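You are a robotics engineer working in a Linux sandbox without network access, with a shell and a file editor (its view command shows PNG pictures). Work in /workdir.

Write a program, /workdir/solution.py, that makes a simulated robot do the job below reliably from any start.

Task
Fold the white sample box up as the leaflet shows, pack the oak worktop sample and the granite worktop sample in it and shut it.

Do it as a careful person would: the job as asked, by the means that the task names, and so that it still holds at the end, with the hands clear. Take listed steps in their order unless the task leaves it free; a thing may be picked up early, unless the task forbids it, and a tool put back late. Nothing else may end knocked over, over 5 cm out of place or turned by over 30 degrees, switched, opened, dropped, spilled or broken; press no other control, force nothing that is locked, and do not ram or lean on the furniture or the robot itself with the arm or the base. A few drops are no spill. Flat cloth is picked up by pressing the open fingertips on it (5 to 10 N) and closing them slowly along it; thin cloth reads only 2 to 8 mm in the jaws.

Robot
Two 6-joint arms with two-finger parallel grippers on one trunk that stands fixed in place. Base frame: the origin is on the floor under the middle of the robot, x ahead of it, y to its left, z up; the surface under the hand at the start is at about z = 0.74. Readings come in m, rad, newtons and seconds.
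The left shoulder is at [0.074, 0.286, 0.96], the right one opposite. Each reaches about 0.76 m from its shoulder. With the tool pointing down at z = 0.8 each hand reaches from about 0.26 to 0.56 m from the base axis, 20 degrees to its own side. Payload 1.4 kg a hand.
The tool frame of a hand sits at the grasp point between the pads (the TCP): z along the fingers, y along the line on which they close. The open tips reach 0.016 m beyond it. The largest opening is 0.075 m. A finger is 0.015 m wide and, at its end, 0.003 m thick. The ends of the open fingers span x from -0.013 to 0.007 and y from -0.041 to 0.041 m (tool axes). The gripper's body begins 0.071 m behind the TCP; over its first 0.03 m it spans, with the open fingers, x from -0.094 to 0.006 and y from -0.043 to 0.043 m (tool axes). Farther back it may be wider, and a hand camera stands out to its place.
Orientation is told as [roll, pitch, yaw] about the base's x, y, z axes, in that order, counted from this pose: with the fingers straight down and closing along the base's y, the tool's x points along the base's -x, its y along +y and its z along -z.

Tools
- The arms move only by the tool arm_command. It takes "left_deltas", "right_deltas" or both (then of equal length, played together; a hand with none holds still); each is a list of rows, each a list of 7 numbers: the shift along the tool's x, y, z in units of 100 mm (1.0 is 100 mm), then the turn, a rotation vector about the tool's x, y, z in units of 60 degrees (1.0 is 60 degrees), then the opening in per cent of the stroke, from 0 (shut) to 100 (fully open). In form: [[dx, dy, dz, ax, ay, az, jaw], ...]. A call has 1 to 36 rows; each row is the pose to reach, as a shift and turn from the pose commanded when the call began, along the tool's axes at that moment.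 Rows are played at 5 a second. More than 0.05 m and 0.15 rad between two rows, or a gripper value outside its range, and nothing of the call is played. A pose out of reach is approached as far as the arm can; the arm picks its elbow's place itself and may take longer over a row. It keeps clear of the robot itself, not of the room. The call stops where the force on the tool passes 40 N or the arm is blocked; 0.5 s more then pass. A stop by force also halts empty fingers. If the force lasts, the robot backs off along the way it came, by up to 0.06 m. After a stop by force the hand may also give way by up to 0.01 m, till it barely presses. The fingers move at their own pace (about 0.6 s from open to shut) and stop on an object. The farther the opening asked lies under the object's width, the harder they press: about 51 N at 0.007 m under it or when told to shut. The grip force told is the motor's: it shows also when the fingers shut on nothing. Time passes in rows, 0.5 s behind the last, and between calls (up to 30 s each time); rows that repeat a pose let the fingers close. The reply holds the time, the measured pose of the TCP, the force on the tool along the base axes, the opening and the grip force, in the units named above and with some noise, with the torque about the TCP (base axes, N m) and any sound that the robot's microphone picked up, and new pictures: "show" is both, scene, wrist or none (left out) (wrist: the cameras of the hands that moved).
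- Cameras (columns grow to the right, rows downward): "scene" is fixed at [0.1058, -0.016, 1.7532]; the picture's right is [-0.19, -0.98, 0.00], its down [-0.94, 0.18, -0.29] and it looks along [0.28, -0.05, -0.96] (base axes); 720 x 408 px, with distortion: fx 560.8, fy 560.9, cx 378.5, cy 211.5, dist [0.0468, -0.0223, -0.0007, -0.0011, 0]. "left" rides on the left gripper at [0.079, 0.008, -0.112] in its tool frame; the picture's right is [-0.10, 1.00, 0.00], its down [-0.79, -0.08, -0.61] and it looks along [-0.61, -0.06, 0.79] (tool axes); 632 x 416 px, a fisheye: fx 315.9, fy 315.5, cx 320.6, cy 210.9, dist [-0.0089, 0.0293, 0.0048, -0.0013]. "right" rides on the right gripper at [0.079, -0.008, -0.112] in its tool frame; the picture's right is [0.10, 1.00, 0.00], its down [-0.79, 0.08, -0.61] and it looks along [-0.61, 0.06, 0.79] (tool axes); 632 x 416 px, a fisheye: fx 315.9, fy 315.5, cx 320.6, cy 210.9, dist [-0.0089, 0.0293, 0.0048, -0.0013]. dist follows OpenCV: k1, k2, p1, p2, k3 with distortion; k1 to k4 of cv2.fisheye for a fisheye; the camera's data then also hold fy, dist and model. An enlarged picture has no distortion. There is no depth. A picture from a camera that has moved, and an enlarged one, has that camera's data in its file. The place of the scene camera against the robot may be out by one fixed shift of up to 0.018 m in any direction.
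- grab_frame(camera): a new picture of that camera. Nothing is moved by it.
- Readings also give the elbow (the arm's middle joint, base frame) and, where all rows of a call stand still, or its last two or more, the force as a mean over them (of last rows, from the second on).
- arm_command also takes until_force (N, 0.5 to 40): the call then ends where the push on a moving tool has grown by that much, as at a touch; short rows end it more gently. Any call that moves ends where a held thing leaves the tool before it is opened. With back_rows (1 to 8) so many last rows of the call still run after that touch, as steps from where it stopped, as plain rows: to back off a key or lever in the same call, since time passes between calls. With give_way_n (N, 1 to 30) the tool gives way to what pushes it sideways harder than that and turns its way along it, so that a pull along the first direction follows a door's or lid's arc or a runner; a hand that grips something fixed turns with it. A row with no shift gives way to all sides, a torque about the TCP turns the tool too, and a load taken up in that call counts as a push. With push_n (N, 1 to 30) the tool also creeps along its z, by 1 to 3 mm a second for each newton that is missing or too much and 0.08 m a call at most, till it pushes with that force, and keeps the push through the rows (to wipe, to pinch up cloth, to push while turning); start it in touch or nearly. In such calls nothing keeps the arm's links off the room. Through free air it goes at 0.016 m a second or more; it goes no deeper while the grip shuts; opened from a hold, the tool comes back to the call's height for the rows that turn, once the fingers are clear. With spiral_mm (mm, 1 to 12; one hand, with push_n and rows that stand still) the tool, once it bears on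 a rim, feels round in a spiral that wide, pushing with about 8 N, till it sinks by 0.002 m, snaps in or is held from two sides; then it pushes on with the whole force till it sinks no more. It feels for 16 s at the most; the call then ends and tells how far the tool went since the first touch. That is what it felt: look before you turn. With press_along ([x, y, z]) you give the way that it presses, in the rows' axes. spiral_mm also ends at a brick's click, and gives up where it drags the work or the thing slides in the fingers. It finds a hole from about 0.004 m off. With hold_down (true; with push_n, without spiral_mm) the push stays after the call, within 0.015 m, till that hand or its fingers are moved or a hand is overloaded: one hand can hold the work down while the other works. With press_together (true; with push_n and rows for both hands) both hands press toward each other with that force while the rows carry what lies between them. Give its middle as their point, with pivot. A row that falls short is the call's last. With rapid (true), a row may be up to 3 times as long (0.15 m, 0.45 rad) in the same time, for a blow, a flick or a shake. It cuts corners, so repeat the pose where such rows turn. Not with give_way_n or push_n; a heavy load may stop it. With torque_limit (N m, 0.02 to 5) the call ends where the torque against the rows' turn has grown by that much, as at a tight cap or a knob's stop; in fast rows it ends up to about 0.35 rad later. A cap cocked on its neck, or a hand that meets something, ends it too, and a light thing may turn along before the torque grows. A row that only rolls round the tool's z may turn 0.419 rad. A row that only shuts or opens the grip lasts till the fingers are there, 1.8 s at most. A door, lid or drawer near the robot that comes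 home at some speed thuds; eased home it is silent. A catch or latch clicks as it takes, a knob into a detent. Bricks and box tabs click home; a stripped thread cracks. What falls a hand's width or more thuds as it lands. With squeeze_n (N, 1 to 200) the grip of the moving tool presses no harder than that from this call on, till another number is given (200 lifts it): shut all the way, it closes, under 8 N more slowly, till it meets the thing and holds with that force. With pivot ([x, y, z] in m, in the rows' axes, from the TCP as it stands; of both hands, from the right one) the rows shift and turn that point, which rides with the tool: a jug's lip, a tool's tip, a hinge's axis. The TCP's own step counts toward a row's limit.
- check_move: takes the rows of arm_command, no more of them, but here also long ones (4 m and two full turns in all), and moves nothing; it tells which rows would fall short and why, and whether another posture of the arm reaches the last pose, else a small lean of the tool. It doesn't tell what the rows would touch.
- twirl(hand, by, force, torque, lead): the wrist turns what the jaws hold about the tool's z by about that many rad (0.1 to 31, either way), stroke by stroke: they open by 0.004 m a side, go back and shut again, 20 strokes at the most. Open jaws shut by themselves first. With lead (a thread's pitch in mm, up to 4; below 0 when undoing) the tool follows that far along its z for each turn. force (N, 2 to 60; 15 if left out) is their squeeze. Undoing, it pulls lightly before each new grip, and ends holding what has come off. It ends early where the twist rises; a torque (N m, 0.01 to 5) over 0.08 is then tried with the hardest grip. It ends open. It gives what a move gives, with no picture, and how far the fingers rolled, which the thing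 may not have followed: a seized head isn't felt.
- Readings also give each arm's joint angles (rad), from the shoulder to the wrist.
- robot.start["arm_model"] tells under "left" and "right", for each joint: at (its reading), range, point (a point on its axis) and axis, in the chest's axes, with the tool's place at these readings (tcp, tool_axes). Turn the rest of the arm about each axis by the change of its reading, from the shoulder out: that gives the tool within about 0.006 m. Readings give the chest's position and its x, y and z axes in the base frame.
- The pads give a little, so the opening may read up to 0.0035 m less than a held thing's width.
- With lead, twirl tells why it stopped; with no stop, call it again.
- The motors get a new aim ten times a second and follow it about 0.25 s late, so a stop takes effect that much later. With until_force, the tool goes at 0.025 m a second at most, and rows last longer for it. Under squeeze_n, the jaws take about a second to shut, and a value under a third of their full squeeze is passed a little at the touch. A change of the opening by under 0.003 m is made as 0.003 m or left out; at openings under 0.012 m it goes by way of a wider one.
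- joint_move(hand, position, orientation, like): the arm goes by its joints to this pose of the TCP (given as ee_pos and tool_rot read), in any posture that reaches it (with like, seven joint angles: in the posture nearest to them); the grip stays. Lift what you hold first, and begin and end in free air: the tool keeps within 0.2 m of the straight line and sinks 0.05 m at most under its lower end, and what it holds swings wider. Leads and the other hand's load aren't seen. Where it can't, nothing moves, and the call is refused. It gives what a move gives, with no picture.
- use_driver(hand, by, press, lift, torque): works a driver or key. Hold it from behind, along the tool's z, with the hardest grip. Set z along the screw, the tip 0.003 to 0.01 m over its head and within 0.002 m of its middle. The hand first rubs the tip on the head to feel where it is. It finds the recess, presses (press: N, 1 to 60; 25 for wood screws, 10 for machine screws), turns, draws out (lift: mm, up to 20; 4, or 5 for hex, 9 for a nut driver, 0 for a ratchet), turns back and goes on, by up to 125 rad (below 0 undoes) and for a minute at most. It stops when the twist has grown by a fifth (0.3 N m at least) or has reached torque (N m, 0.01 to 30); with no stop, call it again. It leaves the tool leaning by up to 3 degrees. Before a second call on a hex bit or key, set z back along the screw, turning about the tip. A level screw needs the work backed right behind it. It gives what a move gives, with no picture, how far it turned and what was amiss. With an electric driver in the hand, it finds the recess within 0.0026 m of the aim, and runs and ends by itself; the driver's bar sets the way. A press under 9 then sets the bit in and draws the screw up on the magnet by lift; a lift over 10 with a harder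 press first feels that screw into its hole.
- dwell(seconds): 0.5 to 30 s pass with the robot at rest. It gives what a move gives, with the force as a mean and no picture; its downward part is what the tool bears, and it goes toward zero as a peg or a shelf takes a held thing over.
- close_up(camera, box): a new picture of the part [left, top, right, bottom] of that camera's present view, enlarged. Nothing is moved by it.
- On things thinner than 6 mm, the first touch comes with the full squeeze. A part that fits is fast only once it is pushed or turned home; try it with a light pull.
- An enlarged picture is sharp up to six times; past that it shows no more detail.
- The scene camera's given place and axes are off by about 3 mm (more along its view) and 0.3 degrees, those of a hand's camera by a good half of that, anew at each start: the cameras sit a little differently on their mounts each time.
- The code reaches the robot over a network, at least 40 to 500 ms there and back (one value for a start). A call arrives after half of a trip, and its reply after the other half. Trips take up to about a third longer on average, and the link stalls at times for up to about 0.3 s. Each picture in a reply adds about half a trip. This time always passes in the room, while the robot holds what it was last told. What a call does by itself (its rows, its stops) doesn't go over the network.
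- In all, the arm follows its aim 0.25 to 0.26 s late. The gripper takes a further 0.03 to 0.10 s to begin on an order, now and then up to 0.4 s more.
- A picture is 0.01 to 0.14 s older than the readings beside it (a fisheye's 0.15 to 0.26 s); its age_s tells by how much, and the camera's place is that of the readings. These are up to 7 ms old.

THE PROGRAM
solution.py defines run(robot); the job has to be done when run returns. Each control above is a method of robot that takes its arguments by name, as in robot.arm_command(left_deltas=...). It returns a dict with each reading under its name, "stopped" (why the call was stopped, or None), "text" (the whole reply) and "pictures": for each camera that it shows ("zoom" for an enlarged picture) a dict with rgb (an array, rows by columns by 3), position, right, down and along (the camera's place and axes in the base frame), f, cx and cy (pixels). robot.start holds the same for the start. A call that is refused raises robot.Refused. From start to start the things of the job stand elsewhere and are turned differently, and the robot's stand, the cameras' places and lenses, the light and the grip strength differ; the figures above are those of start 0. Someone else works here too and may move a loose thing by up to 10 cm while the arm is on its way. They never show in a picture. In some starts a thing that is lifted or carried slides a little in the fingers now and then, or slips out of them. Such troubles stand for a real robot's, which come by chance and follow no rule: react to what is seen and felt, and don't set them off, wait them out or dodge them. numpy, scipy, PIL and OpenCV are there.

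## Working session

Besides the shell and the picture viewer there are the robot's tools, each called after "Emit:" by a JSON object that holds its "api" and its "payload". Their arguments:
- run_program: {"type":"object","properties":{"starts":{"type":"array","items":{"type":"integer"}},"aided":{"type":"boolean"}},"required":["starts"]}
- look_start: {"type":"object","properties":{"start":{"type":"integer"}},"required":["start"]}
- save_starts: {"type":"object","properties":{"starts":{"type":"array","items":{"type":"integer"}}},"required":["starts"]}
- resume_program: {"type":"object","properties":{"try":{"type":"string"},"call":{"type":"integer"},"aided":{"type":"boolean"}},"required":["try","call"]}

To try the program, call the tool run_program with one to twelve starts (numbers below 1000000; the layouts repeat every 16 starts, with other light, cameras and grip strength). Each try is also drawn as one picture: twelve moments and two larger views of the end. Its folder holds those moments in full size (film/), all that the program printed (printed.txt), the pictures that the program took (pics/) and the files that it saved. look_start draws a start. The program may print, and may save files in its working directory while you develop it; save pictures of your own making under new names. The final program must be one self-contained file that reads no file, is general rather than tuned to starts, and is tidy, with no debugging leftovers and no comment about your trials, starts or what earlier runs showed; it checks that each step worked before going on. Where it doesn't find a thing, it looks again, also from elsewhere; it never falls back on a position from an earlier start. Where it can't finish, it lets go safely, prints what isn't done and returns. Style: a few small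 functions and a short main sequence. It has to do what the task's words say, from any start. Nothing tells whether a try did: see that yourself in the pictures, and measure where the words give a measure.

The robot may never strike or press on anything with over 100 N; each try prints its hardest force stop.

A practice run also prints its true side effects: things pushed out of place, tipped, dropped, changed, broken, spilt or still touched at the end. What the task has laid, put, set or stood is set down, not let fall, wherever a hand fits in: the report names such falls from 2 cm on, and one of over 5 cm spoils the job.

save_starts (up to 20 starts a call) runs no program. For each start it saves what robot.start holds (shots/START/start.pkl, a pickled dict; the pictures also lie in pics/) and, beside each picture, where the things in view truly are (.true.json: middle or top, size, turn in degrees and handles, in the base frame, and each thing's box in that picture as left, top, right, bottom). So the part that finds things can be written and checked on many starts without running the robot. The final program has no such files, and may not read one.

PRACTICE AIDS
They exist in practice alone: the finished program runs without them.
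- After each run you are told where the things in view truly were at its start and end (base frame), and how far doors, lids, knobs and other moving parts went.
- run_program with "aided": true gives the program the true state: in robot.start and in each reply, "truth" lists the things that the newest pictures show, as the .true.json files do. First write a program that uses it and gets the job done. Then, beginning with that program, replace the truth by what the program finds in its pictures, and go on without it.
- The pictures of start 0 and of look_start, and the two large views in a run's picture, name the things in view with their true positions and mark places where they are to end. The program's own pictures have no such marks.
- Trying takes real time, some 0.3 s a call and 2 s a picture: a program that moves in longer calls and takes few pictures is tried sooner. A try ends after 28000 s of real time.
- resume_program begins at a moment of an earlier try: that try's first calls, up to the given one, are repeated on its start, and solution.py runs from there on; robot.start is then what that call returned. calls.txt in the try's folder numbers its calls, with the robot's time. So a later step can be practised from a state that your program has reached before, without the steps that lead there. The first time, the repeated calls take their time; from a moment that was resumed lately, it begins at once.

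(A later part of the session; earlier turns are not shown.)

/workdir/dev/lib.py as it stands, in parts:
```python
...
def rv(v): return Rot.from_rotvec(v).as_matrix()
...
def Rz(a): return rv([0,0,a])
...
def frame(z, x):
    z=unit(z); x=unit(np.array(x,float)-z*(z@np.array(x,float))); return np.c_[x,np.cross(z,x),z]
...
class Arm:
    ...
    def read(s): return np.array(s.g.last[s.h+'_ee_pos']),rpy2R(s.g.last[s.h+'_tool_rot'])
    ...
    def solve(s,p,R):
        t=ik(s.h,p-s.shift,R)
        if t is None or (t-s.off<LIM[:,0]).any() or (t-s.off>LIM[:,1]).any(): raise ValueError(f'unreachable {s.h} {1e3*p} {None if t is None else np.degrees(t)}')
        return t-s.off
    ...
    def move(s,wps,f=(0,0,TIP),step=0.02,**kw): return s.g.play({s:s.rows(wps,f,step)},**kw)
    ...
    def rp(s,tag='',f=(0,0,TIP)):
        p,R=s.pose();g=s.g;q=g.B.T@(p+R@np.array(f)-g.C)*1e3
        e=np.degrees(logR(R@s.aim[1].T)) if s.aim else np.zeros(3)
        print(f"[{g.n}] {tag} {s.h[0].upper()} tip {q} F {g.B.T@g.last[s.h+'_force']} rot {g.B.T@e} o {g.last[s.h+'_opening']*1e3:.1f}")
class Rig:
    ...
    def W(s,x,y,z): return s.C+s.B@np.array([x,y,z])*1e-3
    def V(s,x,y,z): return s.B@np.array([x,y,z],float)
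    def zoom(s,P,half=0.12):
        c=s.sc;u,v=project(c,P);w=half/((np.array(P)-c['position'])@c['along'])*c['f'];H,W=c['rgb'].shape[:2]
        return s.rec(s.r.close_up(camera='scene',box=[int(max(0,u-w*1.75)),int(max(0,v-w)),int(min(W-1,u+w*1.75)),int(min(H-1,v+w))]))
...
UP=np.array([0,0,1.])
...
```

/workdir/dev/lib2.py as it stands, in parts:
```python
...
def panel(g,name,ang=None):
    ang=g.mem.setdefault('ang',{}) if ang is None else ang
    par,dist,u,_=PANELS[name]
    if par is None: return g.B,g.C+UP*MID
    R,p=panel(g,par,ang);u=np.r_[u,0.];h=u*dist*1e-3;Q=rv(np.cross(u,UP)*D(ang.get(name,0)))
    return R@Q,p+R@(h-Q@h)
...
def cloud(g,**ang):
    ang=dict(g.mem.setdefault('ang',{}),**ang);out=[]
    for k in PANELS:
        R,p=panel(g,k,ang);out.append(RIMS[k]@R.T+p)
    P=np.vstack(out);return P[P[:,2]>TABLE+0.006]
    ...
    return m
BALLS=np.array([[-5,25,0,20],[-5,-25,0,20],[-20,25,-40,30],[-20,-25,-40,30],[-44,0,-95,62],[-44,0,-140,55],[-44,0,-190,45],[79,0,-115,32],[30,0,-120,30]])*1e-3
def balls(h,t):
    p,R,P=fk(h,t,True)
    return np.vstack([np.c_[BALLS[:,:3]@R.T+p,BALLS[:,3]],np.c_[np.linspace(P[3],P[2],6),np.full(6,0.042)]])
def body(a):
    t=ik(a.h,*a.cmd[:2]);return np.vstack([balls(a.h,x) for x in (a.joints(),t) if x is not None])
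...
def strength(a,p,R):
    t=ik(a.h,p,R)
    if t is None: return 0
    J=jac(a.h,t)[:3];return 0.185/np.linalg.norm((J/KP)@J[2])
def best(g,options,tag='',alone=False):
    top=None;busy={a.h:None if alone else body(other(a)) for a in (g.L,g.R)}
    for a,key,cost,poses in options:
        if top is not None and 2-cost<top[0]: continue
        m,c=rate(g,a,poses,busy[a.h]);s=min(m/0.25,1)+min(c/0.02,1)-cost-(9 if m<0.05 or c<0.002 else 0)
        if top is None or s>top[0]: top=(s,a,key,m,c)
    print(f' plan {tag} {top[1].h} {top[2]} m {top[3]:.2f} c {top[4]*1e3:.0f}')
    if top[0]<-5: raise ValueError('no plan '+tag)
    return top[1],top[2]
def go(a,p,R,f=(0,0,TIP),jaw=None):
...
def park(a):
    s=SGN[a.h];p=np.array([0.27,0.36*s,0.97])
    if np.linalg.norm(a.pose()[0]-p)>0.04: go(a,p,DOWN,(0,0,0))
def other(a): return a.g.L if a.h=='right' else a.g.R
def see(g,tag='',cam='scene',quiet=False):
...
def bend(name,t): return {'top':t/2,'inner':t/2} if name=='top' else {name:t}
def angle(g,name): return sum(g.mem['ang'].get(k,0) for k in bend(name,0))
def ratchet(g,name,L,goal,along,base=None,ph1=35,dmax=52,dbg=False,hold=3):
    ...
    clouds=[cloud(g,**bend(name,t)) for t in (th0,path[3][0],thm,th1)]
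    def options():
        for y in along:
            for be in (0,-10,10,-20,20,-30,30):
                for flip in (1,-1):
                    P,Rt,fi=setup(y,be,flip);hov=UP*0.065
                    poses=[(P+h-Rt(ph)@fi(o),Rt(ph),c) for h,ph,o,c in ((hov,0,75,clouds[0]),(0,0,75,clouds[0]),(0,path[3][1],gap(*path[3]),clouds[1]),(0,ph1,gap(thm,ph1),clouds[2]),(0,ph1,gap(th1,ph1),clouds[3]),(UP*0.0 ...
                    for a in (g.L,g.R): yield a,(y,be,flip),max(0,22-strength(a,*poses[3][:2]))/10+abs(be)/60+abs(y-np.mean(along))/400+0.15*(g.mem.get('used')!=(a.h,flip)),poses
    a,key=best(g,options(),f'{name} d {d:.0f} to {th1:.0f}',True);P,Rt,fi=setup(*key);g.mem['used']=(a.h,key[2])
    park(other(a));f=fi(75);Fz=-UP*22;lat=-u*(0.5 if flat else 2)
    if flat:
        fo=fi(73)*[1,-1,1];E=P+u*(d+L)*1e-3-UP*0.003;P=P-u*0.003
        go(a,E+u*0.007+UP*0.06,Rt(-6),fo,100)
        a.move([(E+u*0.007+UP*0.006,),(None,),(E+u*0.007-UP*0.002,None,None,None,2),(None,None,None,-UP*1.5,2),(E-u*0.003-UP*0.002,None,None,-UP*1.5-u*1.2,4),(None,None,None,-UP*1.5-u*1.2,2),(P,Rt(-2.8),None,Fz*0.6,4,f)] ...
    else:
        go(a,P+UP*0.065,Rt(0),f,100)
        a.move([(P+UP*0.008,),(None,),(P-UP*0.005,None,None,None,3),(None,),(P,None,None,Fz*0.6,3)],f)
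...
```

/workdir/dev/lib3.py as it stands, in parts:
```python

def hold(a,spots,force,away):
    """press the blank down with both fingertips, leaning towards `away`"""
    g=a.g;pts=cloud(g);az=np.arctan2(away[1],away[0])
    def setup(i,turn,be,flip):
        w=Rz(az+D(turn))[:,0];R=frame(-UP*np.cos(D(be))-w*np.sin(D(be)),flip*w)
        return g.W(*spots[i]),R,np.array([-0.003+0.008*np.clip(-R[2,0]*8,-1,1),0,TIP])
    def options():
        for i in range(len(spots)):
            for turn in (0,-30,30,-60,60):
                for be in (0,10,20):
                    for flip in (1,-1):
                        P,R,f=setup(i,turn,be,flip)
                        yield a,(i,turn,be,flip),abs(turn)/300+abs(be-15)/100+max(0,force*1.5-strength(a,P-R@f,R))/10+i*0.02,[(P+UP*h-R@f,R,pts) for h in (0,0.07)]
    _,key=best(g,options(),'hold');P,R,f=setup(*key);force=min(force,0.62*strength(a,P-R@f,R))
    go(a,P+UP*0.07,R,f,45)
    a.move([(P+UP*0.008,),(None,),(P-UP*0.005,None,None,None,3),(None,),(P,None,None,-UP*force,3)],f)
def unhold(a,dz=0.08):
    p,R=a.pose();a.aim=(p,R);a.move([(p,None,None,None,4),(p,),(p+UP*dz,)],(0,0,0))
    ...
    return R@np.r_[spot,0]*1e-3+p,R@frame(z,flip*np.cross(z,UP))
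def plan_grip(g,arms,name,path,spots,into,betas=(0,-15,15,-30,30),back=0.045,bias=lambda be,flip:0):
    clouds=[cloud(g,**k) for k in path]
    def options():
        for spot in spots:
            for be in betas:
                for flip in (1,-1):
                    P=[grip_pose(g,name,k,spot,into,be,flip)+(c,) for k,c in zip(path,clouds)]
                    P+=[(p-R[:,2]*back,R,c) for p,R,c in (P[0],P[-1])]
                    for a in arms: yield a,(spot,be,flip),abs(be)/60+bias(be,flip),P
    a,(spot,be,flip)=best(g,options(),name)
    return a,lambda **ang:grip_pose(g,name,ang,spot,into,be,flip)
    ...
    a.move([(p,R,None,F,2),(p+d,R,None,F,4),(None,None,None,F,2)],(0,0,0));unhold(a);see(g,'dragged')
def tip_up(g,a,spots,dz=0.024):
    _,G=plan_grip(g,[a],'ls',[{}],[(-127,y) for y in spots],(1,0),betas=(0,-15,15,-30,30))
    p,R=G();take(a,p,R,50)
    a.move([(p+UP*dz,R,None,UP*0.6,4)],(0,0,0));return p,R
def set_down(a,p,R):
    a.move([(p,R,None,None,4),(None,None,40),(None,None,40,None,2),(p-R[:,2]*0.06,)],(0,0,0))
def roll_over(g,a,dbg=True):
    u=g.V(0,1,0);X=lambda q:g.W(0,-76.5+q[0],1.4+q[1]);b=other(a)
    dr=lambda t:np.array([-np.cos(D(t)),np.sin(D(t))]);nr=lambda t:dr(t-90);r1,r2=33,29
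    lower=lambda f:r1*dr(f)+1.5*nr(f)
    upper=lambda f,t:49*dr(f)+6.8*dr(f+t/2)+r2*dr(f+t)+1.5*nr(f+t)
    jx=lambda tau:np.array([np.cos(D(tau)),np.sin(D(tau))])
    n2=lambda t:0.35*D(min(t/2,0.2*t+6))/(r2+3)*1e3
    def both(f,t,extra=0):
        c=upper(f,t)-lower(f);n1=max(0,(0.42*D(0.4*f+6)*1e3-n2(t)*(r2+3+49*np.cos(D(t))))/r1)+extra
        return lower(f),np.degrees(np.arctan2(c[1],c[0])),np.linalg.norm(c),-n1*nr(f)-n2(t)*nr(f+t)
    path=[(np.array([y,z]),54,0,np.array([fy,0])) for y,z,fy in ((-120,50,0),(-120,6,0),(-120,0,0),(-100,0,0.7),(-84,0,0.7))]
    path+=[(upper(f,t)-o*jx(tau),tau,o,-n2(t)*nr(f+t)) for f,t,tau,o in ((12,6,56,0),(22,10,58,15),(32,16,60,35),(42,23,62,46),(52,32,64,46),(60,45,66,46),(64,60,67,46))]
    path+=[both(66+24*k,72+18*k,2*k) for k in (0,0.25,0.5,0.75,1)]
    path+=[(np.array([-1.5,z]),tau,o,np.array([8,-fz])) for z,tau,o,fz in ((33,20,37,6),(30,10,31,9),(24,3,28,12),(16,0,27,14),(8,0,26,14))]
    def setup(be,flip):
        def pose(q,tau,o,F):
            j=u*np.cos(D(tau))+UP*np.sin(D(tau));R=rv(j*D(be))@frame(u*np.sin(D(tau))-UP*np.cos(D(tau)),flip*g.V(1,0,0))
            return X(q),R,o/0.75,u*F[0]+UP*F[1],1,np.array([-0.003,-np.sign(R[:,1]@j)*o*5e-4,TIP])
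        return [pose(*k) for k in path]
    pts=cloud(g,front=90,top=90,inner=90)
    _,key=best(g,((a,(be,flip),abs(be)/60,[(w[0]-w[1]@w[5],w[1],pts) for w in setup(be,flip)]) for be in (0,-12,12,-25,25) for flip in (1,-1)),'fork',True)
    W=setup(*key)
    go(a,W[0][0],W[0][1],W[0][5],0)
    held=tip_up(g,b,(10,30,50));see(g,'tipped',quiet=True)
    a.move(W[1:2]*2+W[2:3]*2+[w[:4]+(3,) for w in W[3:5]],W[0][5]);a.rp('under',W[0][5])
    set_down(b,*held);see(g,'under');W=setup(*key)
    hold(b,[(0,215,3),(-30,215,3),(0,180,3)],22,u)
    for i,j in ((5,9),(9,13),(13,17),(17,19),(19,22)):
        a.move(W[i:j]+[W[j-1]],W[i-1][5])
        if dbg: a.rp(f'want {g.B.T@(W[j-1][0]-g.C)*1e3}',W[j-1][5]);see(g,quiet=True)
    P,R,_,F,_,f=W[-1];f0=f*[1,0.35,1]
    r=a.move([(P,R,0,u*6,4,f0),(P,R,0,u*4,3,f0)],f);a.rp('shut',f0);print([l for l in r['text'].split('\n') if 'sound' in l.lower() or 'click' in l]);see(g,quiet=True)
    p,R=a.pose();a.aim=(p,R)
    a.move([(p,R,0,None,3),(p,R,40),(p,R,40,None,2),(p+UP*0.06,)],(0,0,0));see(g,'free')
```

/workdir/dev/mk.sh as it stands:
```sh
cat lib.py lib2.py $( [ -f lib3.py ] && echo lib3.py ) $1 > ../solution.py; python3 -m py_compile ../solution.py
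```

Emit:
{"api": "resume_program", "payload": {"try": "044_start8", "call": 145, "aided": true}}

```text
start 8: the program ran to its end; ended at 355 s after 27 calls; force stops 0; side effects: sample box lid is still touched; picture: runs/050_start8/film.png
truly, at the start (base frame, m): white sample box middle [0.435, -0.031, 0.741], turned 4.0 degrees; oak worktop sample middle [0.518, 0.355, 0.75], turned 154.0 degrees; white sample box inside top [0.435, -0.03, 0.743], turned 4.0 degrees; granite worktop sample middle [0.533, -0.407, 0.75], turned 36.0 degrees; white sample box left lid wing middle [0.321, 0.162, 0.741], turned to 0.0 degrees (shut 90.0, open 0.0); white sample box left front ear middle [0.331, -0.141, 0.741], turned to -0.0 degrees (shut 90.0, open 0.0); white sample box lid middle [0.421, 0.165, 0.741], turned to 0.0 degrees (shut 90.0, open 0.0); white sample box lid flap middle [0.415, 0.257, 0.741], turned to 0.0 degrees (shut 90.0, open 0.0); white sample box inner wall middle [0.446, -0.188, 0.741], turned to 0.0 degrees (shut 90.0, open 0.0); white sample box wall top middle [0.444, -0.16, 0.741], turned to -0.0 degrees (shut 90.0, open 0.0); white sample box left back ear middle [0.317, 0.061, 0.741], turned to 0.0 degrees (shut 90.0, open 0.0); white sample box back wall middle [0.428, 0.07, 0.741], turned to -0.0 degrees (shut 90.0, open 0.0); white sample box front wall middle [0.442, -0.132, 0.741], turned to -0.0 degrees (shut 90.0, open 0.0); white sample box left side middle [0.324, -0.039, 0.741], turned to 0.0 degrees (shut 90.0, open 0.0); white sample box right lid wing middle [0.521, 0.176, 0.741], turned to 0.0 degrees (shut 90.0, open 0.0); white sample box right back ear middle [0.539, 0.077, 0.741], turned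 to 0.0 degrees (shut 90.0, open 0.0)
truly, at the end (base frame, m): white sample box middle [0.404, -0.025, 0.764], turned 3.0 degrees; oak worktop sample middle [0.518, 0.355, 0.75], turned 154.0 degrees; white sample box inside top [0.404, -0.023, 0.766], turned 3.0 degrees; granite worktop sample middle [0.533, -0.407, 0.75], turned 36.0 degrees; white sample box lid middle [0.395, 0.17, 0.741], turned to 12.4 degrees (shut 90.0, open 0.0); white sample box lid flap middle [0.39, 0.262, 0.742], turned to 0.2 degrees (shut 90.0, open 0.0); white sample box left lid wing middle [0.294, 0.169, 0.741], turned to 0.1 degrees (shut 90.0, open 0.0); white sample box right lid wing middle [0.495, 0.178, 0.741], turned to 0.1 degrees (shut 90.0, open 0.0); white sample box back wall middle [0.399, 0.075, 0.747], turned to -3.0 degrees (shut 90.0, open 0.0); white sample box left back ear middle [0.307, 0.074, 0.772], turned to -7.1 degrees (shut 90.0, open 0.0); white sample box right back ear middle [0.491, 0.083, 0.772], turned to -5.9 degrees (shut 90.0, open 0.0); white sample box left side middle [0.315, -0.025, 0.789], turned to 84.1 degrees (shut 90.0, open 0.0); white sample box right side middle [0.493, -0.016, 0.789], turned to 82.8 degrees (shut 90.0, open 0.0); white sample box inner wall middle [0.411, -0.179, 0.792], turned to 1.4 degrees (shut 90.0, open 0.0); white sample box left front ear middle [0.347, -0.097, 0.804], turned to 87.1 degrees (shut 90.0, open 0.0); white sample box right front ear middle [0.468, -0.092, 0.804], turned to 85.6 degrees (shut 90.0, open 0.0)
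truly, parts that move: white sample box left lid wing turns from 90 (shut) to 0 (open) degrees: 0 at the start, 0 to 0.1 on the way, 0.1 at the end; white sample box left front ear turns from 90 (shut) to 0 (open) degrees: -0 at the start, -0 to 87.2 on the way, 87.1 at the end; white sample box lid turns from 90 (shut) to 0 (open) degrees: 0 at the start, -0.1 to 58.3 on the way, 12.4 at the end; white sample box lid flap turns from 90 (shut) to 0 (open) degrees: 0 at the start, 0 to 0.2 on the way, 0.2 at the end; white sample box inner wall turns from 90 (shut) to 0 (open) degrees: 0 at the start, 0 to 6.2 on the way, 1.4 at the end; white sample box wall top turns from 90 (shut) to 0 (open) degrees: -0 at the start, -0 to 6.9 on the way, 2.8 at the end; white sample box left back ear turns from 90 (shut) to 0 (open) degrees: 0 at the start, -7.1 to 0 on the way, -7.1 at the end; white sample box back wall turns from 90 (shut) to 0 (open) degrees: -0 at the start, -3 to 4 on the way, -3 at the end
 plan fork right (0, -1) m 0.31 c 18
 plan ls left ((-127, 10), 0, -1) m 0.46 c 62
[151] tipped moved [-1.1 -2.  16. ] 0 tilt 6 ls=78
[152] under R tip [  -2.7 -162.4   -0.1] F [ 1.9 -3.9 -1.2] rot [ 0.1  0.8 -0.5] o 0.0
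[154] under moved [-2.7  8.1  4. ] 0 tilt 1 inner=2 top=2 front=2
 plan hold left (0, 0, 10, 1) m 0.65 c 60
[157] want [   0.  -152.2   24.7] R tip [  -1.2 -153.6   28.4] F [ 1.8 -4.1 -0.7] rot [ 1.1  0.2 -0.5] o 45.6
[158]  moved [ 1.1  4.  28. ] 1 tilt 14 lid=10 inner=6 top=6 front=10 back=4
[159] want [ -0.  -91.3  30.9] R tip [ -5.9 -87.7  23.4] F [-0.1 -1.1  0.3] rot [-0.7  0.6  0.6] o 45.6
[160]  moved [ 1.4 11.  49. ] 1 tilt 24 lid=20 front=5 back=3
[161] want [  0.  -78.   34.4] R tip [ -4.3 -59.3  30.8] F [-0.9 -1.2 -1.3] rot [3.4 0.6 1.2] o 42.6
[162]  moved [ 0.9 26.  77. ] 1 tilt 38 lid=35 top=1 back=2
[163] want [  0.  -78.   31.4] R tip [  2.3 -43.6  20. ] F [-3.3 -2.2  1.1] rot [ 6.7 -0.6  0.9] o 30.7
[164]  moved [  0.7  50.  101. ] 1 tilt 53 lid=52 front=8
[165] want [  0.  -78.    9.4] R tip [  4.8 -37.9  -0.9] F [-2.6 -2.5 10. ] rot [ 9.  -1.3 -0.1] o 27.6
[166]  moved [  0.1  59.  107. ] 1 tilt 57 lid=57 front=10
[167] shut R tip [  4.  -55.9   7.5] F [-0.7  0.1 -1. ] rot [ 4.7 -0.9  0.2] o 0.0
[]
[168]  moved [  0.1  60.  108. ] 1 tilt 58 lid=57 front=6
[170] free moved [  0.2  62.  109. ] 1 tilt 59 lid=58 front=6
```

```bash
cd /workdir/dev; python3 - <<'E'
s=open('lib3.py').read()
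i=s.index("def hold");j=s.index("def unhold")
s=s[:i]+'''def hold(a,spots,force,away,avoid=None):
    """press the blank down with the shut fingers, leaning towards `away`"""
    g=a.g;pts=cloud(g);az=np.arctan2(away[1],away[0]);b=other(a)
    busy=body(b) if avoid is None else np.vstack([balls(b.h,b.solve(p,R)) for p,R in avoid])
    def setup(i,turn,be,spin):
        w=Rz(az+D(turn))[:,0];R=frame(-UP*np.cos(D(be))-w*np.sin(D(be)),w)@Rz(D(spin))
        return g.W(*spots[i]),R,np.array([-0.003+0.008*np.clip(-R[2,0]*8,-1,1),0.003*np.clip(-R[2,1]*8,-1,1),TIP])
    def options():
        for i in range(len(spots)):
            for be in (15,25,35,0):
                for turn in (0,-30,30,-60,60):
                    for spin in (0,90,180,270):
                        P,R,f=setup(i,turn,be,spin)
                        yield a,(i,turn,be,spin),abs(turn)/300+abs(be-15)/150+max(0,force*1.5-strength(a,P-R@f,R))/10+i*0.05,[(P+UP*h-R@f,R,pts) for h in (0,0.07)]
    _,key=best(g,options(),'hold',busy);P,R,f=setup(*key);force=min(force,0.65*strength(a,P-R@f,R))
    go(a,P+UP*0.075,R,f,0)
    a.move([(P+UP*0.008,),(None,),(P-UP*0.005,None,None,None,3),(None,),(P,None,None,-UP*force,3)],f)
'''+s[j:]
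s=s.replace("hold(b,[(0,215,3),(-30,215,3),(0,180,3)],22,u)","hold(b,[(0,5,3),(0,15,3)],14,u,[(w[0]-w[1]@w[5],w[1]) for w in W[12:]])")
s=s.replace("((33,20,37,6),(30,10,31,9),(24,3,28,12),(16,0,27,14),(8,0,26,14))","((33,20,37,6),(30,12,31,9),(24,8,28,12),(16,6,27,14),(8,4,26,14))")
s=s.replace("'fork',True)","'fork',False)")
s=s.replace("""        if dbg: a.rp(f'want {g.B.T@(W[j-1][0]-g.C)*1e3}',W[j-1][5]);see(g,quiet=True)
""","""        if dbg:
            a.rp(f'want {g.B.T@(W[j-1][0]-g.C)*1e3}',W[j-1][5]);T=see(g,quiet=True)
            if 'box' in T and T['box']['tilt']>12: raise ValueError('tipped')
""")
open('lib3.py','w').write(s)
s=open('lib2.py').read()
s=s.replace("""def best(g,options,tag='',alone=False):
    top=None;busy={a.h:None if alone else body(other(a)) for a in (g.L,g.R)}""","""def best(g,options,tag='',busy=None):
    top=None;busy={a.h:body(other(a)) if busy is None else None if busy is False else busy for a in (g.L,g.R)}""")
s=s.replace("to {th1:.0f}',True)","to {th1:.0f}',False)")
s=s.replace("BALLS=np.array([[-5,25,0,20],[-5,-25,0,20],[-20,25,-40,30],[-20,-25,-40,30],[-44,0,-95,62],[-44,0,-140,55],","BALLS=np.array([[-5,0,0,20],[-20,0,-40,35],[-15,0,-100,45],[-70,0,-100,45],[-44,0,-130,58],")
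open('lib2.py','w').write(s)
E
cat > g1.py <<'E'
FROM=('044_start8',145)
def main(g,W,V,L,R):
    unhold(L)
    roll_over(g,R)
    unhold(L);park(R);g.zoom(W(0,-70,0),0.1)
E
sh mk.sh g1.py
```

```text
(no output)
```

Emit:
{"api": "resume_program", "payload": {"try": "044_start8", "call": 145, "aided": true}}

```text
start 8: the program ran to its end; ended at 358 s after 28 calls; force stops 0; side effects: none; picture: runs/051_start8/film.png
truly, at the start (base frame, m): white sample box middle [0.435, -0.031, 0.741], turned 4.0 degrees; oak worktop sample middle [0.518, 0.355, 0.75], turned 154.0 degrees; white sample box inside top [0.435, -0.03, 0.743], turned 4.0 degrees; granite worktop sample middle [0.533, -0.407, 0.75], turned 36.0 degrees; white sample box left lid wing middle [0.321, 0.162, 0.741], turned to 0.0 degrees (shut 90.0, open 0.0); white sample box left front ear middle [0.331, -0.141, 0.741], turned to -0.0 degrees (shut 90.0, open 0.0); white sample box lid middle [0.421, 0.165, 0.741], turned to 0.0 degrees (shut 90.0, open 0.0); white sample box lid flap middle [0.415, 0.257, 0.741], turned to 0.0 degrees (shut 90.0, open 0.0); white sample box inner wall middle [0.446, -0.188, 0.741], turned to 0.0 degrees (shut 90.0, open 0.0); white sample box wall top middle [0.444, -0.16, 0.741], turned to -0.0 degrees (shut 90.0, open 0.0); white sample box left back ear middle [0.317, 0.061, 0.741], turned to 0.0 degrees (shut 90.0, open 0.0); white sample box back wall middle [0.428, 0.07, 0.741], turned to -0.0 degrees (shut 90.0, open 0.0); white sample box front wall middle [0.442, -0.132, 0.741], turned to -0.0 degrees (shut 90.0, open 0.0); white sample box left side middle [0.324, -0.039, 0.741], turned to 0.0 degrees (shut 90.0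, open 0.0); white sample box right lid wing middle [0.521, 0.176, 0.741], turned to 0.0 degrees (shut 90.0, open 0.0); white sample box right back ear middle [0.539, 0.077, 0.741], turned to 0.0 degrees (shut 90.0, open 0.0)
truly, at the end (base frame, m): white sample box middle [0.404, -0.02, 0.741], turned 2.0 degrees; oak worktop sample middle [0.518, 0.355, 0.75], turned 154.0 degrees; white sample box inside top [0.404, -0.018, 0.743], turned 2.0 degrees; granite worktop sample middle [0.533, -0.407, 0.75], turned 36.0 degrees; white sample box inner wall middle [0.407, -0.102, 0.815], turned to -0.3 degrees (shut 90.0, open 0.0); white sample box wall top middle [0.408, -0.113, 0.79], turned to 46.1 degrees (shut 90.0, open 0.0); white sample box right front ear middle [0.481, -0.086, 0.777], turned to 97.4 degrees (shut 90.0, open 0.0); white sample box front wall middle [0.407, -0.106, 0.764], turned to 68.4 degrees (shut 90.0, open 0.0); white sample box right side middle [0.503, -0.016, 0.763], turned to 59.6 degrees (shut 90.0, open 0.0); white sample box left front ear middle [0.333, -0.092, 0.777], turned to 97.4 degrees (shut 90.0, open 0.0); white sample box left side middle [0.305, -0.024, 0.763], turned to 59.5 degrees (shut 90.0, open 0.0); white sample box back wall middle [0.4, 0.081, 0.741], turned to 0.0 degrees (shut 90.0, open 0.0); white sample box right back ear middle [0.501, 0.084, 0.762], turned to -4.4 degrees (shut 90.0, open 0.0); white sample box left back ear middle [0.299, 0.077, 0.761], turned to -5.6 degrees (shut 90.0, open 0.0); white sample box lid middle [0.397, 0.177, 0.742], turned to -0.0 degrees (shut 90.0, open 0.0); leaflet middle [0.683, -0.026, 0.873], turned -88.0 degrees
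truly, parts that move: white sample box left lid wing turns from 90 (shut) to 0 (open) degrees: 0 at the start, 0 to 0.1 on the way, 0.1 at the end; white sample box left front ear turns from 90 (shut) to 0 (open) degrees: -0 at the start, -0 to 169.6 on the way, 97.4 at the end; white sample box lid turns from 90 (shut) to 0 (open) degrees: 0 at the start, -0.1 to 0.5 on the way, -0 at the end; white sample box lid flap turns from 90 (shut) to 0 (open) degrees: 0 at the start, 0 to 0.1 on the way, 0.1 at the end; white sample box inner wall turns from 90 (shut) to 0 (open) degrees: 0 at the start, -8.1 to 10.2 on the way, -0.3 at the end; white sample box wall top turns from 90 (shut) to 0 (open) degrees: -0 at the start, -0 to 108.5 on the way, 46.1 at the end; white sample box left back ear turns from 90 (shut) to 0 (open) degrees: 0 at the start, -6.5 to 0 on the way, -5.6 at the end; white sample box back wall turns from 90 (shut) to 0 (open) degrees: -0 at the start, -1 to 0.8 on the way, 0 at the end
 plan fork right (0, -1) m 0.31 c 18
 plan ls left ((-127, 10), 0, -1) m 0.46 c 62
[151] tipped moved [-1.1 -2.  16. ] 0 tilt 6 ls=78
[152] under R tip [  -1.3 -162.6    0.1] F [ 2.9 -4.  -1.8] rot [-0.   0.4 -0.7] o 0.0
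[154] under moved [-1.7  8.1  3. ] 0 tilt 1 inner=2 top=2 front=3
 plan hold left (1, 30, 25, 270) m 0.61 c 23
[157] want [   0.  -152.2   24.7] R tip [   0.5 -152.7   24. ] F [ 4.  -4.7 -2. ] rot [ 0.3 -0.4 -0.1] o 45.4
[158]  moved [0.1 2.  1. ] 0 inner=8 top=9 front=43
[159] want [ -0.  -91.3  30.9] R tip [ -4.6 -88.9  24.4] F [ 0.4 -2.5  1.8] rot [-0.8  0.4  0.5] o 45.5
[160]  moved [0.1 2.  1. ] 0 top=5 front=90 inner=4 lfe=90 rfe=90
[161] want [  0.  -78.   34.4] R tip [ -2.1 -73.2  36.1] F [ 3.  -6.1  1. ] rot [1.7 0.8 0.3] o 42.1
[162]  moved [0.1 2.  1. ] 1 top=40 inner=10 front=105 lfe=149 ls=69 rfe=150 rs=70
[163] want [  0.  -78.   31.4] R tip [ -1.4 -59.   37.1] F [-4.  -7.2  8.6] rot [4.5 0.2 0.6] o 31.9
[164]  moved [0.1 3.  1. ] 1 top=65 inner=9 front=110 lfe=157 ls=62 rfe=157 rs=62
[165] want [  0.  -78.    9.4] R tip [ -1.4 -49.4  31.3] F [-3.7 -6.5 21.3] rot [ 6.7  0.9 -0. ] o 27.2
[166]  moved [0.1 3.  1. ] 1 top=59 inner=7 front=126 lfe=156 ls=40 rfe=156 rs=40 lbe=-3 rbe=-3
[167] shut R tip [  1.  -53.3  34.8] F [1.5 0.1 9.1] rot [ 5.9 -0.2  0.2] o 9.5
[]
[168]  moved [0.1 3.  1. ] 1 top=108 front=122 inner=-8 ls=42 lfe=170 rfe=170 rs=42 lbe=-4 rbe=-4
STOPPED stopped in row 3 (right hand): the held thing left the tool; the commanded pose is now the measured one []
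[170] free moved [0.1 3.  1. ] 1 top=60 front=117 lfe=149 ls=49 rfe=149 rs=49 lbe=-5
```

```bash
cd /workdir/dev; python3 - <<'E'
s=open('lib3.py').read()
i=s.index("def roll_over")
s=s[:i]+'''def moment(k,t,rest,y=10): return k*D(min(t-rest,0.4*t+0.6*y))
def crease_front(g,a,t1=126,f1=82):
    O=(0,0,0);u=g.V(0,1,0);b=other(a);t2=0.6*(t1-20);f2=0.6*(f1-10)
    key=lambda f,t:dict(front=f,**bend('top',t))
    _,G=plan_grip(g,[a],'inner',[key(*k) for k in ((0,36),(0,80),(0,t1),(f1,t1-f1),(f2,t2))],[(0,-175)],(0,1),betas=(0,-12,12,-25,25),busy=False)
    p,R=G(**key(0,36));sy=np.sign(R[2,1]);low=lambda o:np.array([-0.003,-sy*(o*5e-4+0.002),TIP]);E=g.W(0,-181,0);f=low(36)
    go(a,E-u*0.015+UP*0.05,R,f,48)
    held=tip_up(g,b,(10,30,50))
    a.move([(E-u*0.015+UP*0.006,),(None,),(E-u*0.015-UP*0.001,None,None,None,2),(E+u*0.018-UP*0.001,None,None,u*0.7,5),(None,None,None,u*0.7,2)],f);a.rp('under',f)
    set_down(b,*held);see(g,'under');hold(b,[(0,215,3),(-30,215,3)],16,u,lat=-u*2)
    p,R=G(**key(0,36));a.move([(p,R,0,None,4,O),(None,None,0,None,2,O)],f);a.rp('got',O)
    if g.last[a.h+'_opening']<0.001: raise ValueError('missed')
    Rp,pp=panel(g,'top',key(0,36));f=R.T@(Rp@[0,-0.129,0]+pp-p)
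    def wp(fr,t,rf=0,rt=0):
        p,R=G(**key(fr,t));F=(moment(0.37,fr,rf)-moment(0.175,t,rt,20))/0.052
        return p+R@f,R,None,g.V(0,np.sin(D(fr)),np.cos(D(fr)))*F+g.V(0,np.cos(D(fr)),-np.sin(D(fr)))*3*np.sin(D(fr))-UP*(fr<5)
    a.move([wp(0,t) for t in np.linspace(36,t1,10)[1:]]+[wp(0,t1)+(2,)],f);a.rp('top',f);see(g,'held',quiet=True)
    a.move([wp(k,t1-k,0,t2) for k in np.linspace(0,f1,9)[1:]]+[wp(f1,t1-f1,0,t2)+(2,)],f);a.rp('up',f);see(g,'held',quiet=True)
    P,R,_,_=wp(f2,t2)
    a.move([wp(f1+(f2-f1)*k,t1-f1+(t2-t1+f1)*k,f2,t2) for k in (0.25,0.5,0.75)]+[(P,R,0),(None,None,45),(None,None,45,None,3),(P-R[:,2]*0.05,)],f)
    see(g,'free')
def roll_over(g,a,dbg=True):
    u=g.V(0,1,0);X=lambda q:g.W(0,-76.5+q[0],1.4+q[1]);b=other(a);f0,t0=g.mem['ang']['front'],angle(g,'top')
    dr=lambda t:np.array([-np.cos(D(t)),np.sin(D(t))]);nr=lambda t:dr(t-90)
    def stage(f,lead,h,o):
        x,z=o*np.cos(D(lead))-8,o*np.sin(D(lead))-h-1.5;t=90-np.degrees(np.arctan2(z,x));r=np.hypot(x,z)+3
        n2=moment(175,t,t0,20)/r;n1=max(0,0.85*moment(370,f,f0)-n2*(r+49*np.cos(D(t))))/(49-h)
        return (49-h)*dr(f)+1.5*nr(f),90-f+lead,o,-n1*nr(f)-n2*nr(f+t)-dr(f)*0.3*(n1+n2)*(h>16)
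    path=[(np.array([y,z]),66,46,np.array([fy,0])) for y,z,fy in ((-75,70,0),(-72,22,0),(-50,22,0),(-36,23,1.5))]
    path+=[stage(*k) for k in ((55,27,16,45),(65,24,16,42),(75,19,16,39),(83,13,16,36),(86,8,20,33),(88,4,27,31),(88,3,33,29),(88,2,38,27))]
    def setup(be,flip):
        def pose(q,tau,o,F):
            j=u*np.cos(D(tau))+UP*np.sin(D(tau));R=rv(j*D(be))@frame(u*np.sin(D(tau))-UP*np.cos(D(tau)),flip*g.V(1,0,0))
            return X(q),R,o/0.75,u*F[0]+UP*F[1],2,np.array([-0.003,-np.sign(R[:,1]@j)*o*5e-4,TIP])
        return [pose(*k) for k in path]
    pts=cloud(g,front=90,top=90,inner=90);print([p[3] for p in path[4:]])
    _,key=best(g,((a,(be,flip),abs(be)/60,[(w[0]-w[1]@w[5],w[1],pts) for w in setup(be,flip)]) for be in (0,-12,12,-25,25) for flip in (1,-1)),'fork',False)
    W=setup(*key)
    go(a,W[0][0],W[0][1],W[0][5],W[0][2])
    if b.F.any(): unhold(b)
    hold(b,[(0,5,3),(0,15,3),(0,30,3)],14,u,[(w[0]-w[1]@w[5],w[1]) for w in W[6:]],-u*2)
    for i,j in ((1,5),(5,8),(8,10),(10,12)):
        a.move(W[i:j]+[W[j-1]],W[i-1][5])
        if dbg:
            a.rp(f'want {g.B.T@(W[j-1][0]-g.C)*1e3}',W[j-1][5]);T=see(g,quiet=True)
    P,R,_,F,_,f=W[-1];f0=f*[1,0.35,1]
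    r=a.move([(P,R,0,u*4,4,f0),(P,R,0,u*3,3,f0)],f);a.rp('shut',f0);print([l for l in r['text'].split('\\n') if 'sound' in l.lower() or 'click' in l]);see(g,quiet=True)
    p,R=a.pose();a.aim=(p,R)
    a.move([(p,R,0,None,3),(p,R,40),(p,R,40,None,2),(p+UP*0.06,)],(0,0,0));see(g,'free')
'''
s=s.replace("def hold(a,spots,force,away,avoid=None):","def hold(a,spots,force,away,avoid=None,lat=0):").replace("(P,None,None,-UP*force,3)],f)\ndef unhold","(P,None,None,-UP*force,3),(P,None,None,-UP*force+lat)],f)\ndef unhold")
s=s.replace("bias=lambda be,flip:0):","bias=lambda be,flip:0,busy=None):").replace("best(g,options(),name)","best(g,options(),name,busy)")
open('lib3.py','w').write(s)
E
cat > g1.py <<'E'
FROM=('044_start8',145)
def main(g,W,V,L,R):
    unhold(L);crease_front(g,R)
    roll_over(g,R)
    unhold(L);park(R);g.zoom(W(0,-70,0),0.1)
E
sh mk.sh g1.py
```

```text
(no output)
```

Emit:
{"api": "resume_program", "payload": {"try": "044_start8", "call": 145, "aided": true}}

```text
start 8: the program ran to its end; ended at 338 s after 11 calls; force stops 1, the hardest at 40 N; side effects: sample box lid is still touched; picture: runs/052_start8/film.png
truly, at the start (base frame, m): white sample box middle [0.435, -0.031, 0.741], turned 4.0 degrees; oak worktop sample middle [0.518, 0.355, 0.75], turned 154.0 degrees; white sample box inside top [0.435, -0.03, 0.743], turned 4.0 degrees; granite worktop sample middle [0.533, -0.407, 0.75], turned 36.0 degrees; white sample box left lid wing middle [0.321, 0.162, 0.741], turned to 0.0 degrees (shut 90.0, open 0.0); white sample box left front ear middle [0.331, -0.141, 0.741], turned to -0.0 degrees (shut 90.0, open 0.0); white sample box lid middle [0.421, 0.165, 0.741], turned to 0.0 degrees (shut 90.0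, open 0.0); white sample box lid flap middle [0.415, 0.257, 0.741], turned to 0.0 degrees (shut 90.0, open 0.0); white sample box inner wall middle [0.446, -0.188, 0.741], turned to 0.0 degrees (shut 90.0, open 0.0); white sample box wall top middle [0.444, -0.16, 0.741], turned to -0.0 degrees (shut 90.0, open 0.0); white sample box left back ear middle [0.317, 0.061, 0.741], turned to 0.0 degrees (shut 90.0, open 0.0); white sample box back wall middle [0.428, 0.07, 0.741], turned to -0.0 degrees (shut 90.0, open 0.0); white sample box front wall middle [0.442, -0.132, 0.741], turned to -0.0 degrees (shut 90.0, open 0.0); white sample box left side middle [0.324, -0.039, 0.741], turned to 0.0 degrees (shut 90.0, open 0.0); white sample box right lid wing middle [0.521, 0.176, 0.741], turned to 0.0 degrees (shut 90.0, open 0.0); white sample box right back ear middle [0.539, 0.077, 0.741], turned to 0.0 degrees (shut 90.0, open 0.0)
truly, at the end (base frame, m): white sample box middle [0.403, -0.034, 0.742], turned 2.0 degrees; oak worktop sample middle [0.518, 0.355, 0.75], turned 154.0 degrees; white sample box inside top [0.403, -0.032, 0.743], turned 2.0 degrees; granite worktop sample middle [0.533, -0.407, 0.75], turned 36.0 degrees; white sample box lid middle [0.396, 0.163, 0.741], turned to 0.1 degrees (shut 90.0, open 0.0); white sample box inner wall middle [0.408, -0.19, 0.742], turned to -0.0 degrees (shut 90.0, open 0.0); white sample box wall top middle [0.407, -0.163, 0.742], turned to -0.0 degrees (shut 90.0, open 0.0); white sample box front wall middle [0.406, -0.135, 0.742], turned to 0.5 degrees (shut 90.0, open 0.0); white sample box lid flap middle [0.393, 0.255, 0.741], turned to 0.1 degrees (shut 90.0, open 0.0); white sample box left lid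 wing middle [0.295, 0.163, 0.741], turned to 0.1 degrees (shut 90.0, open 0.0); white sample box right lid wing middle [0.497, 0.17, 0.742], turned to 0.2 degrees (shut 90.0, open 0.0); white sample box left front ear middle [0.346, -0.111, 0.769], turned to 87.2 degrees (shut 90.0, open 0.0); white sample box right front ear middle [0.466, -0.107, 0.769], turned to 85.7 degrees (shut 90.0, open 0.0); white sample box back wall middle [0.399, 0.067, 0.742], turned to -0.1 degrees (shut 90.0, open 0.0); white sample box left back ear middle [0.307, 0.063, 0.766], turned to -6.5 degrees (shut 90.0, open 0.0); white sample box right back ear middle [0.491, 0.07, 0.766], turned to -5.1 degrees (shut 90.0, open 0.0)
truly, parts that move: white sample box left lid wing turns from 90 (shut) to 0 (open) degrees: 0 at the start, 0 to 0.1 on the way, 0.1 at the end; white sample box left front ear turns from 90 (shut) to 0 (open) degrees: -0 at the start, -0 to 87.2 on the way, 87.2 at the end; white sample box lid turns from 90 (shut) to 0 (open) degrees: 0 at the start, 0 to 0.1 on the way, 0.1 at the end; white sample box lid flap turns from 90 (shut) to 0 (open) degrees: 0 at the start, 0 to 0.1 on the way, 0.1 at the end; white sample box inner wall turns from 90 (shut) to 0 (open) degrees: 0 at the start, 0 to 0 on the way, -0 at the end; white sample box wall top turns from 90 (shut) to 0 (open) degrees: -0 at the start, -0 to -0 on the way, -0 at the end; white sample box left back ear turns from 90 (shut) to 0 (open) degrees: 0 at the start, -6.5 to 0 on the way, -6.5 at the end; white sample box back wall turns from 90 (shut) to 0 (open) degrees: -0 at the start, -0.3 to -0 on the way, -0.1 at the end
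 plan inner right ((0, -175), -25, -1) m 0.46 c 22
 plan ls left ((-127, 10), 0, -1) m 0.46 c 62
STOPPED stopped in row 10 (right hand): the force on the tool passed its limit at 40 N (the readings are from after the stop); the commanded pose is now the measured one []
[151] under R tip [   0.8 -187.8    0.2] F [-0.4  1.  -0.6] rot [0. 0. 0.] o 36.1
[153] under moved [-2.9  2.1  2. ] 0 
 plan hold left (0, 0, 15, 0) m 0.66 c 69
[156] got R tip [  -2.3 -165.9   27.3] F [ 0.9 -1.5 -2.3] rot [ 0.4  0.3 -0.2] o 0.0
Traceback (most recent call last):
  File "solution.py", line 545, in main
    unhold(L);crease_front(g,R)
              ~~~~~~~~~~~~^^^^^
  File "solution.py", line 505, in crease_front
    if g.last[a.h+'_opening']<0.001: raise ValueError('missed')
                                     ^^^^^^^^^^^^^^^^^^^^^^^^^^
ValueError: missed
```

```bash
cd /workdir/dev; python3 - <<'E'
s=open('lib3.py').read()
s=s.replace("a.move([(E-u*0.015+UP*0.006,),(None,),(E-u*0.015-UP*0.001,None,None,None,2),(E+u*0.018-UP*0.001,None,None,u*0.7,5),(None,None,None,u*0.7,2)],f)","a.move([(E-u*0.015+UP*0.006,),(None,None,None,None,2),(E+u*0.015+UP*0.006,None,None,None,4),(None,)],f)")
s=s.replace("dz=0.024","dz=0.028")
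open('lib3.py','w').write(s)
E
sh mk.sh g1.py
```

```text
(no output)
```

Emit:
{"api": "resume_program", "payload": {"try": "044_start8", "call": 145, "aided": true}}

```text
start 8: the program ran to its end; ended at 382 s after 37 calls; force stops 0; side effects: sample box is still touched; picture: runs/053_start8/film.png
truly, at the start (base frame, m): white sample box middle [0.435, -0.031, 0.741], turned 4.0 degrees; oak worktop sample middle [0.518, 0.355, 0.75], turned 154.0 degrees; white sample box inside top [0.435, -0.03, 0.743], turned 4.0 degrees; granite worktop sample middle [0.533, -0.407, 0.75], turned 36.0 degrees; white sample box left lid wing middle [0.321, 0.162, 0.741], turned to 0.0 degrees (shut 90.0, open 0.0); white sample box left front ear middle [0.331, -0.141, 0.741], turned to -0.0 degrees (shut 90.0, open 0.0); white sample box lid middle [0.421, 0.165, 0.741], turned to 0.0 degrees (shut 90.0, open 0.0); white sample box lid flap middle [0.415, 0.257, 0.741], turned to 0.0 degrees (shut 90.0, open 0.0); white sample box inner wall middle [0.446, -0.188, 0.741], turned to 0.0 degrees (shut 90.0, open 0.0); white sample box wall top middle [0.444, -0.16, 0.741], turned to -0.0 degrees (shut 90.0, open 0.0); white sample box left back ear middle [0.317, 0.061, 0.741], turned to 0.0 degrees (shut 90.0, open 0.0); white sample box back wall middle [0.428, 0.07, 0.741], turned to -0.0 degrees (shut 90.0, open 0.0); white sample box front wall middle [0.442, -0.132, 0.741], turned to -0.0 degrees (shut 90.0, open 0.0); white sample box left side middle [0.324, -0.039, 0.741], turned to 0.0 degrees (shut 90.0, open 0.0); white sample box right lid wing middle [0.521, 0.176, 0.741], turned to 0.0 degrees (shut 90.0, open 0.0); white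 sample box right back ear middle [0.539, 0.077, 0.741], turned to 0.0 degrees (shut 90.0, open 0.0)
truly, at the end (base frame, m): white sample box middle [0.407, -0.033, 0.741], turned 2.0 degrees; oak worktop sample middle [0.518, 0.355, 0.75], turned 154.0 degrees; white sample box inside top [0.407, -0.031, 0.743], turned 2.0 degrees; granite worktop sample middle [0.533, -0.407, 0.75], turned 36.0 degrees; white sample box back wall middle [0.403, 0.068, 0.741], turned to 0.1 degrees (shut 90.0, open 0.0); white sample box left side middle [0.318, -0.037, 0.766], turned to 84.4 degrees (shut 90.0, open 0.0); white sample box right side middle [0.496, -0.029, 0.766], turned to 83.4 degrees (shut 90.0, open 0.0); white sample box left back ear middle [0.311, 0.064, 0.766], turned to -6.5 degrees (shut 90.0, open 0.0); white sample box right back ear middle [0.495, 0.071, 0.765], turned to -5.1 degrees (shut 90.0, open 0.0); white sample box left front ear middle [0.35, -0.11, 0.769], turned to 87.2 degrees (shut 90.0, open 0.0); white sample box front wall middle [0.411, -0.125, 0.761], turned to 51.5 degrees (shut 90.0, open 0.0); white sample box right front ear middle [0.47, -0.106, 0.769], turned to 85.8 degrees (shut 90.0, open 0.0); white sample box inner wall middle [0.411, -0.123, 0.801], turned to 71.4 degrees (shut 90.0, open 0.0); white sample box wall top middle [0.411, -0.141, 0.783], turned to 19.1 degrees (shut 90.0, open 0.0); white sample box lid middle [0.399, 0.164, 0.742], turned to -0.1 degrees (shut 90.0, open 0.0); white sample box left lid wing middle [0.298, 0.163, 0.742], turned to 0.1 degrees (shut 90.0, open 0.0)
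truly, parts that move: white sample box left lid wing turns from 90 (shut) to 0 (open) degrees: 0 at the start, 0 to 0.1 on the way, 0.1 at the end; white sample box left front ear turns from 90 (shut) to 0 (open) degrees: -0 at the start, -0 to 98.6 on the way, 87.2 at the end; white sample box lid turns from 90 (shut) to 0 (open) degrees: 0 at the start, -0.1 to 0.6 on the way, -0.1 at the end; white sample box lid flap turns from 90 (shut) to 0 (open) degrees: 0 at the start, 0 to 0.1 on the way, 0.1 at the end; white sample box inner wall turns from 90 (shut) to 0 (open) degrees: 0 at the start, 0 to 124.8 on the way, 71.4 at the end; white sample box wall top turns from 90 (shut) to 0 (open) degrees: -0 at the start, -0 to 43.2 on the way, 19.1 at the end; white sample box left back ear turns from 90 (shut) to 0 (open) degrees: 0 at the start, -6.5 to 0 on the way, -6.5 at the end; white sample box back wall turns from 90 (shut) to 0 (open) degrees: -0 at the start, -0.3 to 1.1 on the way, 0.1 at the end
-1) m 0.46 c 22
 plan ls left ((-127, 10), 0, -1) m 0.46 c 62
[151] under R tip [  -3.6 -167.3    3.2] F [ 1.6 -2.6 -2.5] rot [-0.   0.8 -0.3] o 36.1
[153] under moved [0. 0. 4.] 0 tilt 2 inner=2 top=2 front=3
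 plan hold left (0, 0, 15, 0) m 0.65 c 66
[156] got R tip [  -4.1 -164.5   29.5] F [-3.7  0.2  2.8] rot [1.  0.9 0.2] o 2.7
[157] top R tip [  -4.8 -132.9   -1.5] F [-3.4 -4.3  4.1] rot [ 0.3  1.2 -0.4] o 2.7
[158] held moved [0. 0. 1.] 0 inner=115 front=-0 top=11
[159] up R tip [ -3.4 -72.8  51.7] F [-4.6 -7.8  2.7] rot [1.6 0.3 0.4] o 2.9
[160] held moved [ 1. -0.  1.] 0 inner=35 top=0 front=91 lfe=99 rfe=97
[162] free moved [ 1. -0.  1.] 0 inner=58 top=0 front=46
[array([ 1.5, -1.8]), array([ 1.5, -2.6]), array([ 2.3, -3.4]), array([ 2.8, -4.3]), array([ 4. , -8.2]), array([ 6.2, -8. ]), array([ 9.8, -8.1]), array([15.6, -9. ])]
 plan fork right (0, -1) m 0.35 c 35
 plan hold left (2, 0, 15, 270) m 0.42 c 20
[167] want [  0.  -96.7  27.6] R tip [ -2.2 -95.6  25.3] F [ 3.4 -2.6 -0.9] rot [ 0.4  0.3 -0.2] o 45.6
[168]  moved [0. 0. 1.] 0 top=3 inner=71 front=71
[169] want [  0. -82.  34.] R tip [ -1.1 -76.3  30.8] F [-0.6 -1.7  2.5] rot [0.9 0.4 0.1] o 36.4
[170]  moved [0. 0. 1.] 0 top=7 inner=105 front=91 lfe=91 rfe=91
[171] want [  0.  -78.8  23.3] R tip [ -1.1 -74.2  30.9] F [-2.7 -8.6 10.9] rot [1.8 0.8 0.1] o 31.5
[172]  moved [0. 0. 1.] 0 top=14 inner=112 front=91 lfe=91 rfe=91
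STOPPED None ['right hand out of reach, approached as far as the arm can: row 4 (row 4: the arm would meet the other arm; short by 0.007 m and 0.017 rad)']
[173] want [  0.  -78.4  12.3] R tip [ -1.3 -69.7  30.9] F [ -4.1 -16.4  16.3] rot [0. 0. 0.] o 28.6
[174]  moved [0. 1. 1.] 0 top=14 inner=117 front=91 lfe=91 rfe=91
STOPPED None ['right hand out of reach, approached as far as the arm can: row 2 (row 2: the arm would meet the other arm; short by 0.004 m and 0.017 rad)']
[175] shut R tip [ -1.4 -62.7  30.8] F [ -4.3 -17.5  20.2] rot [0. 0. 0.] o 22.5
[]
[176]  moved [0.1 2.  1. ] 0 top=22 inner=120 front=90 lfe=90 rfe=90 ls=85 rs=85
STOPPED None ['right hand out of reach, approached as far as the arm can: row 1 (row 1: the arm would meet the other arm; short by 0.008 m and 0.017 rad)']
[178] free moved [0.1 2.  1. ] 0 top=30 inner=120 front=90 lfe=90 rfe=90 ls=86 rs=86
STOPPED None ['left hand out of reach, approached as far as the arm can: row 1 (row 1: the arm would meet the other arm; short by 0.01 m and 0.017 rad)']
 resync [ -0.1   6.4  17.9 -23.4  13.3  -1.7]
```

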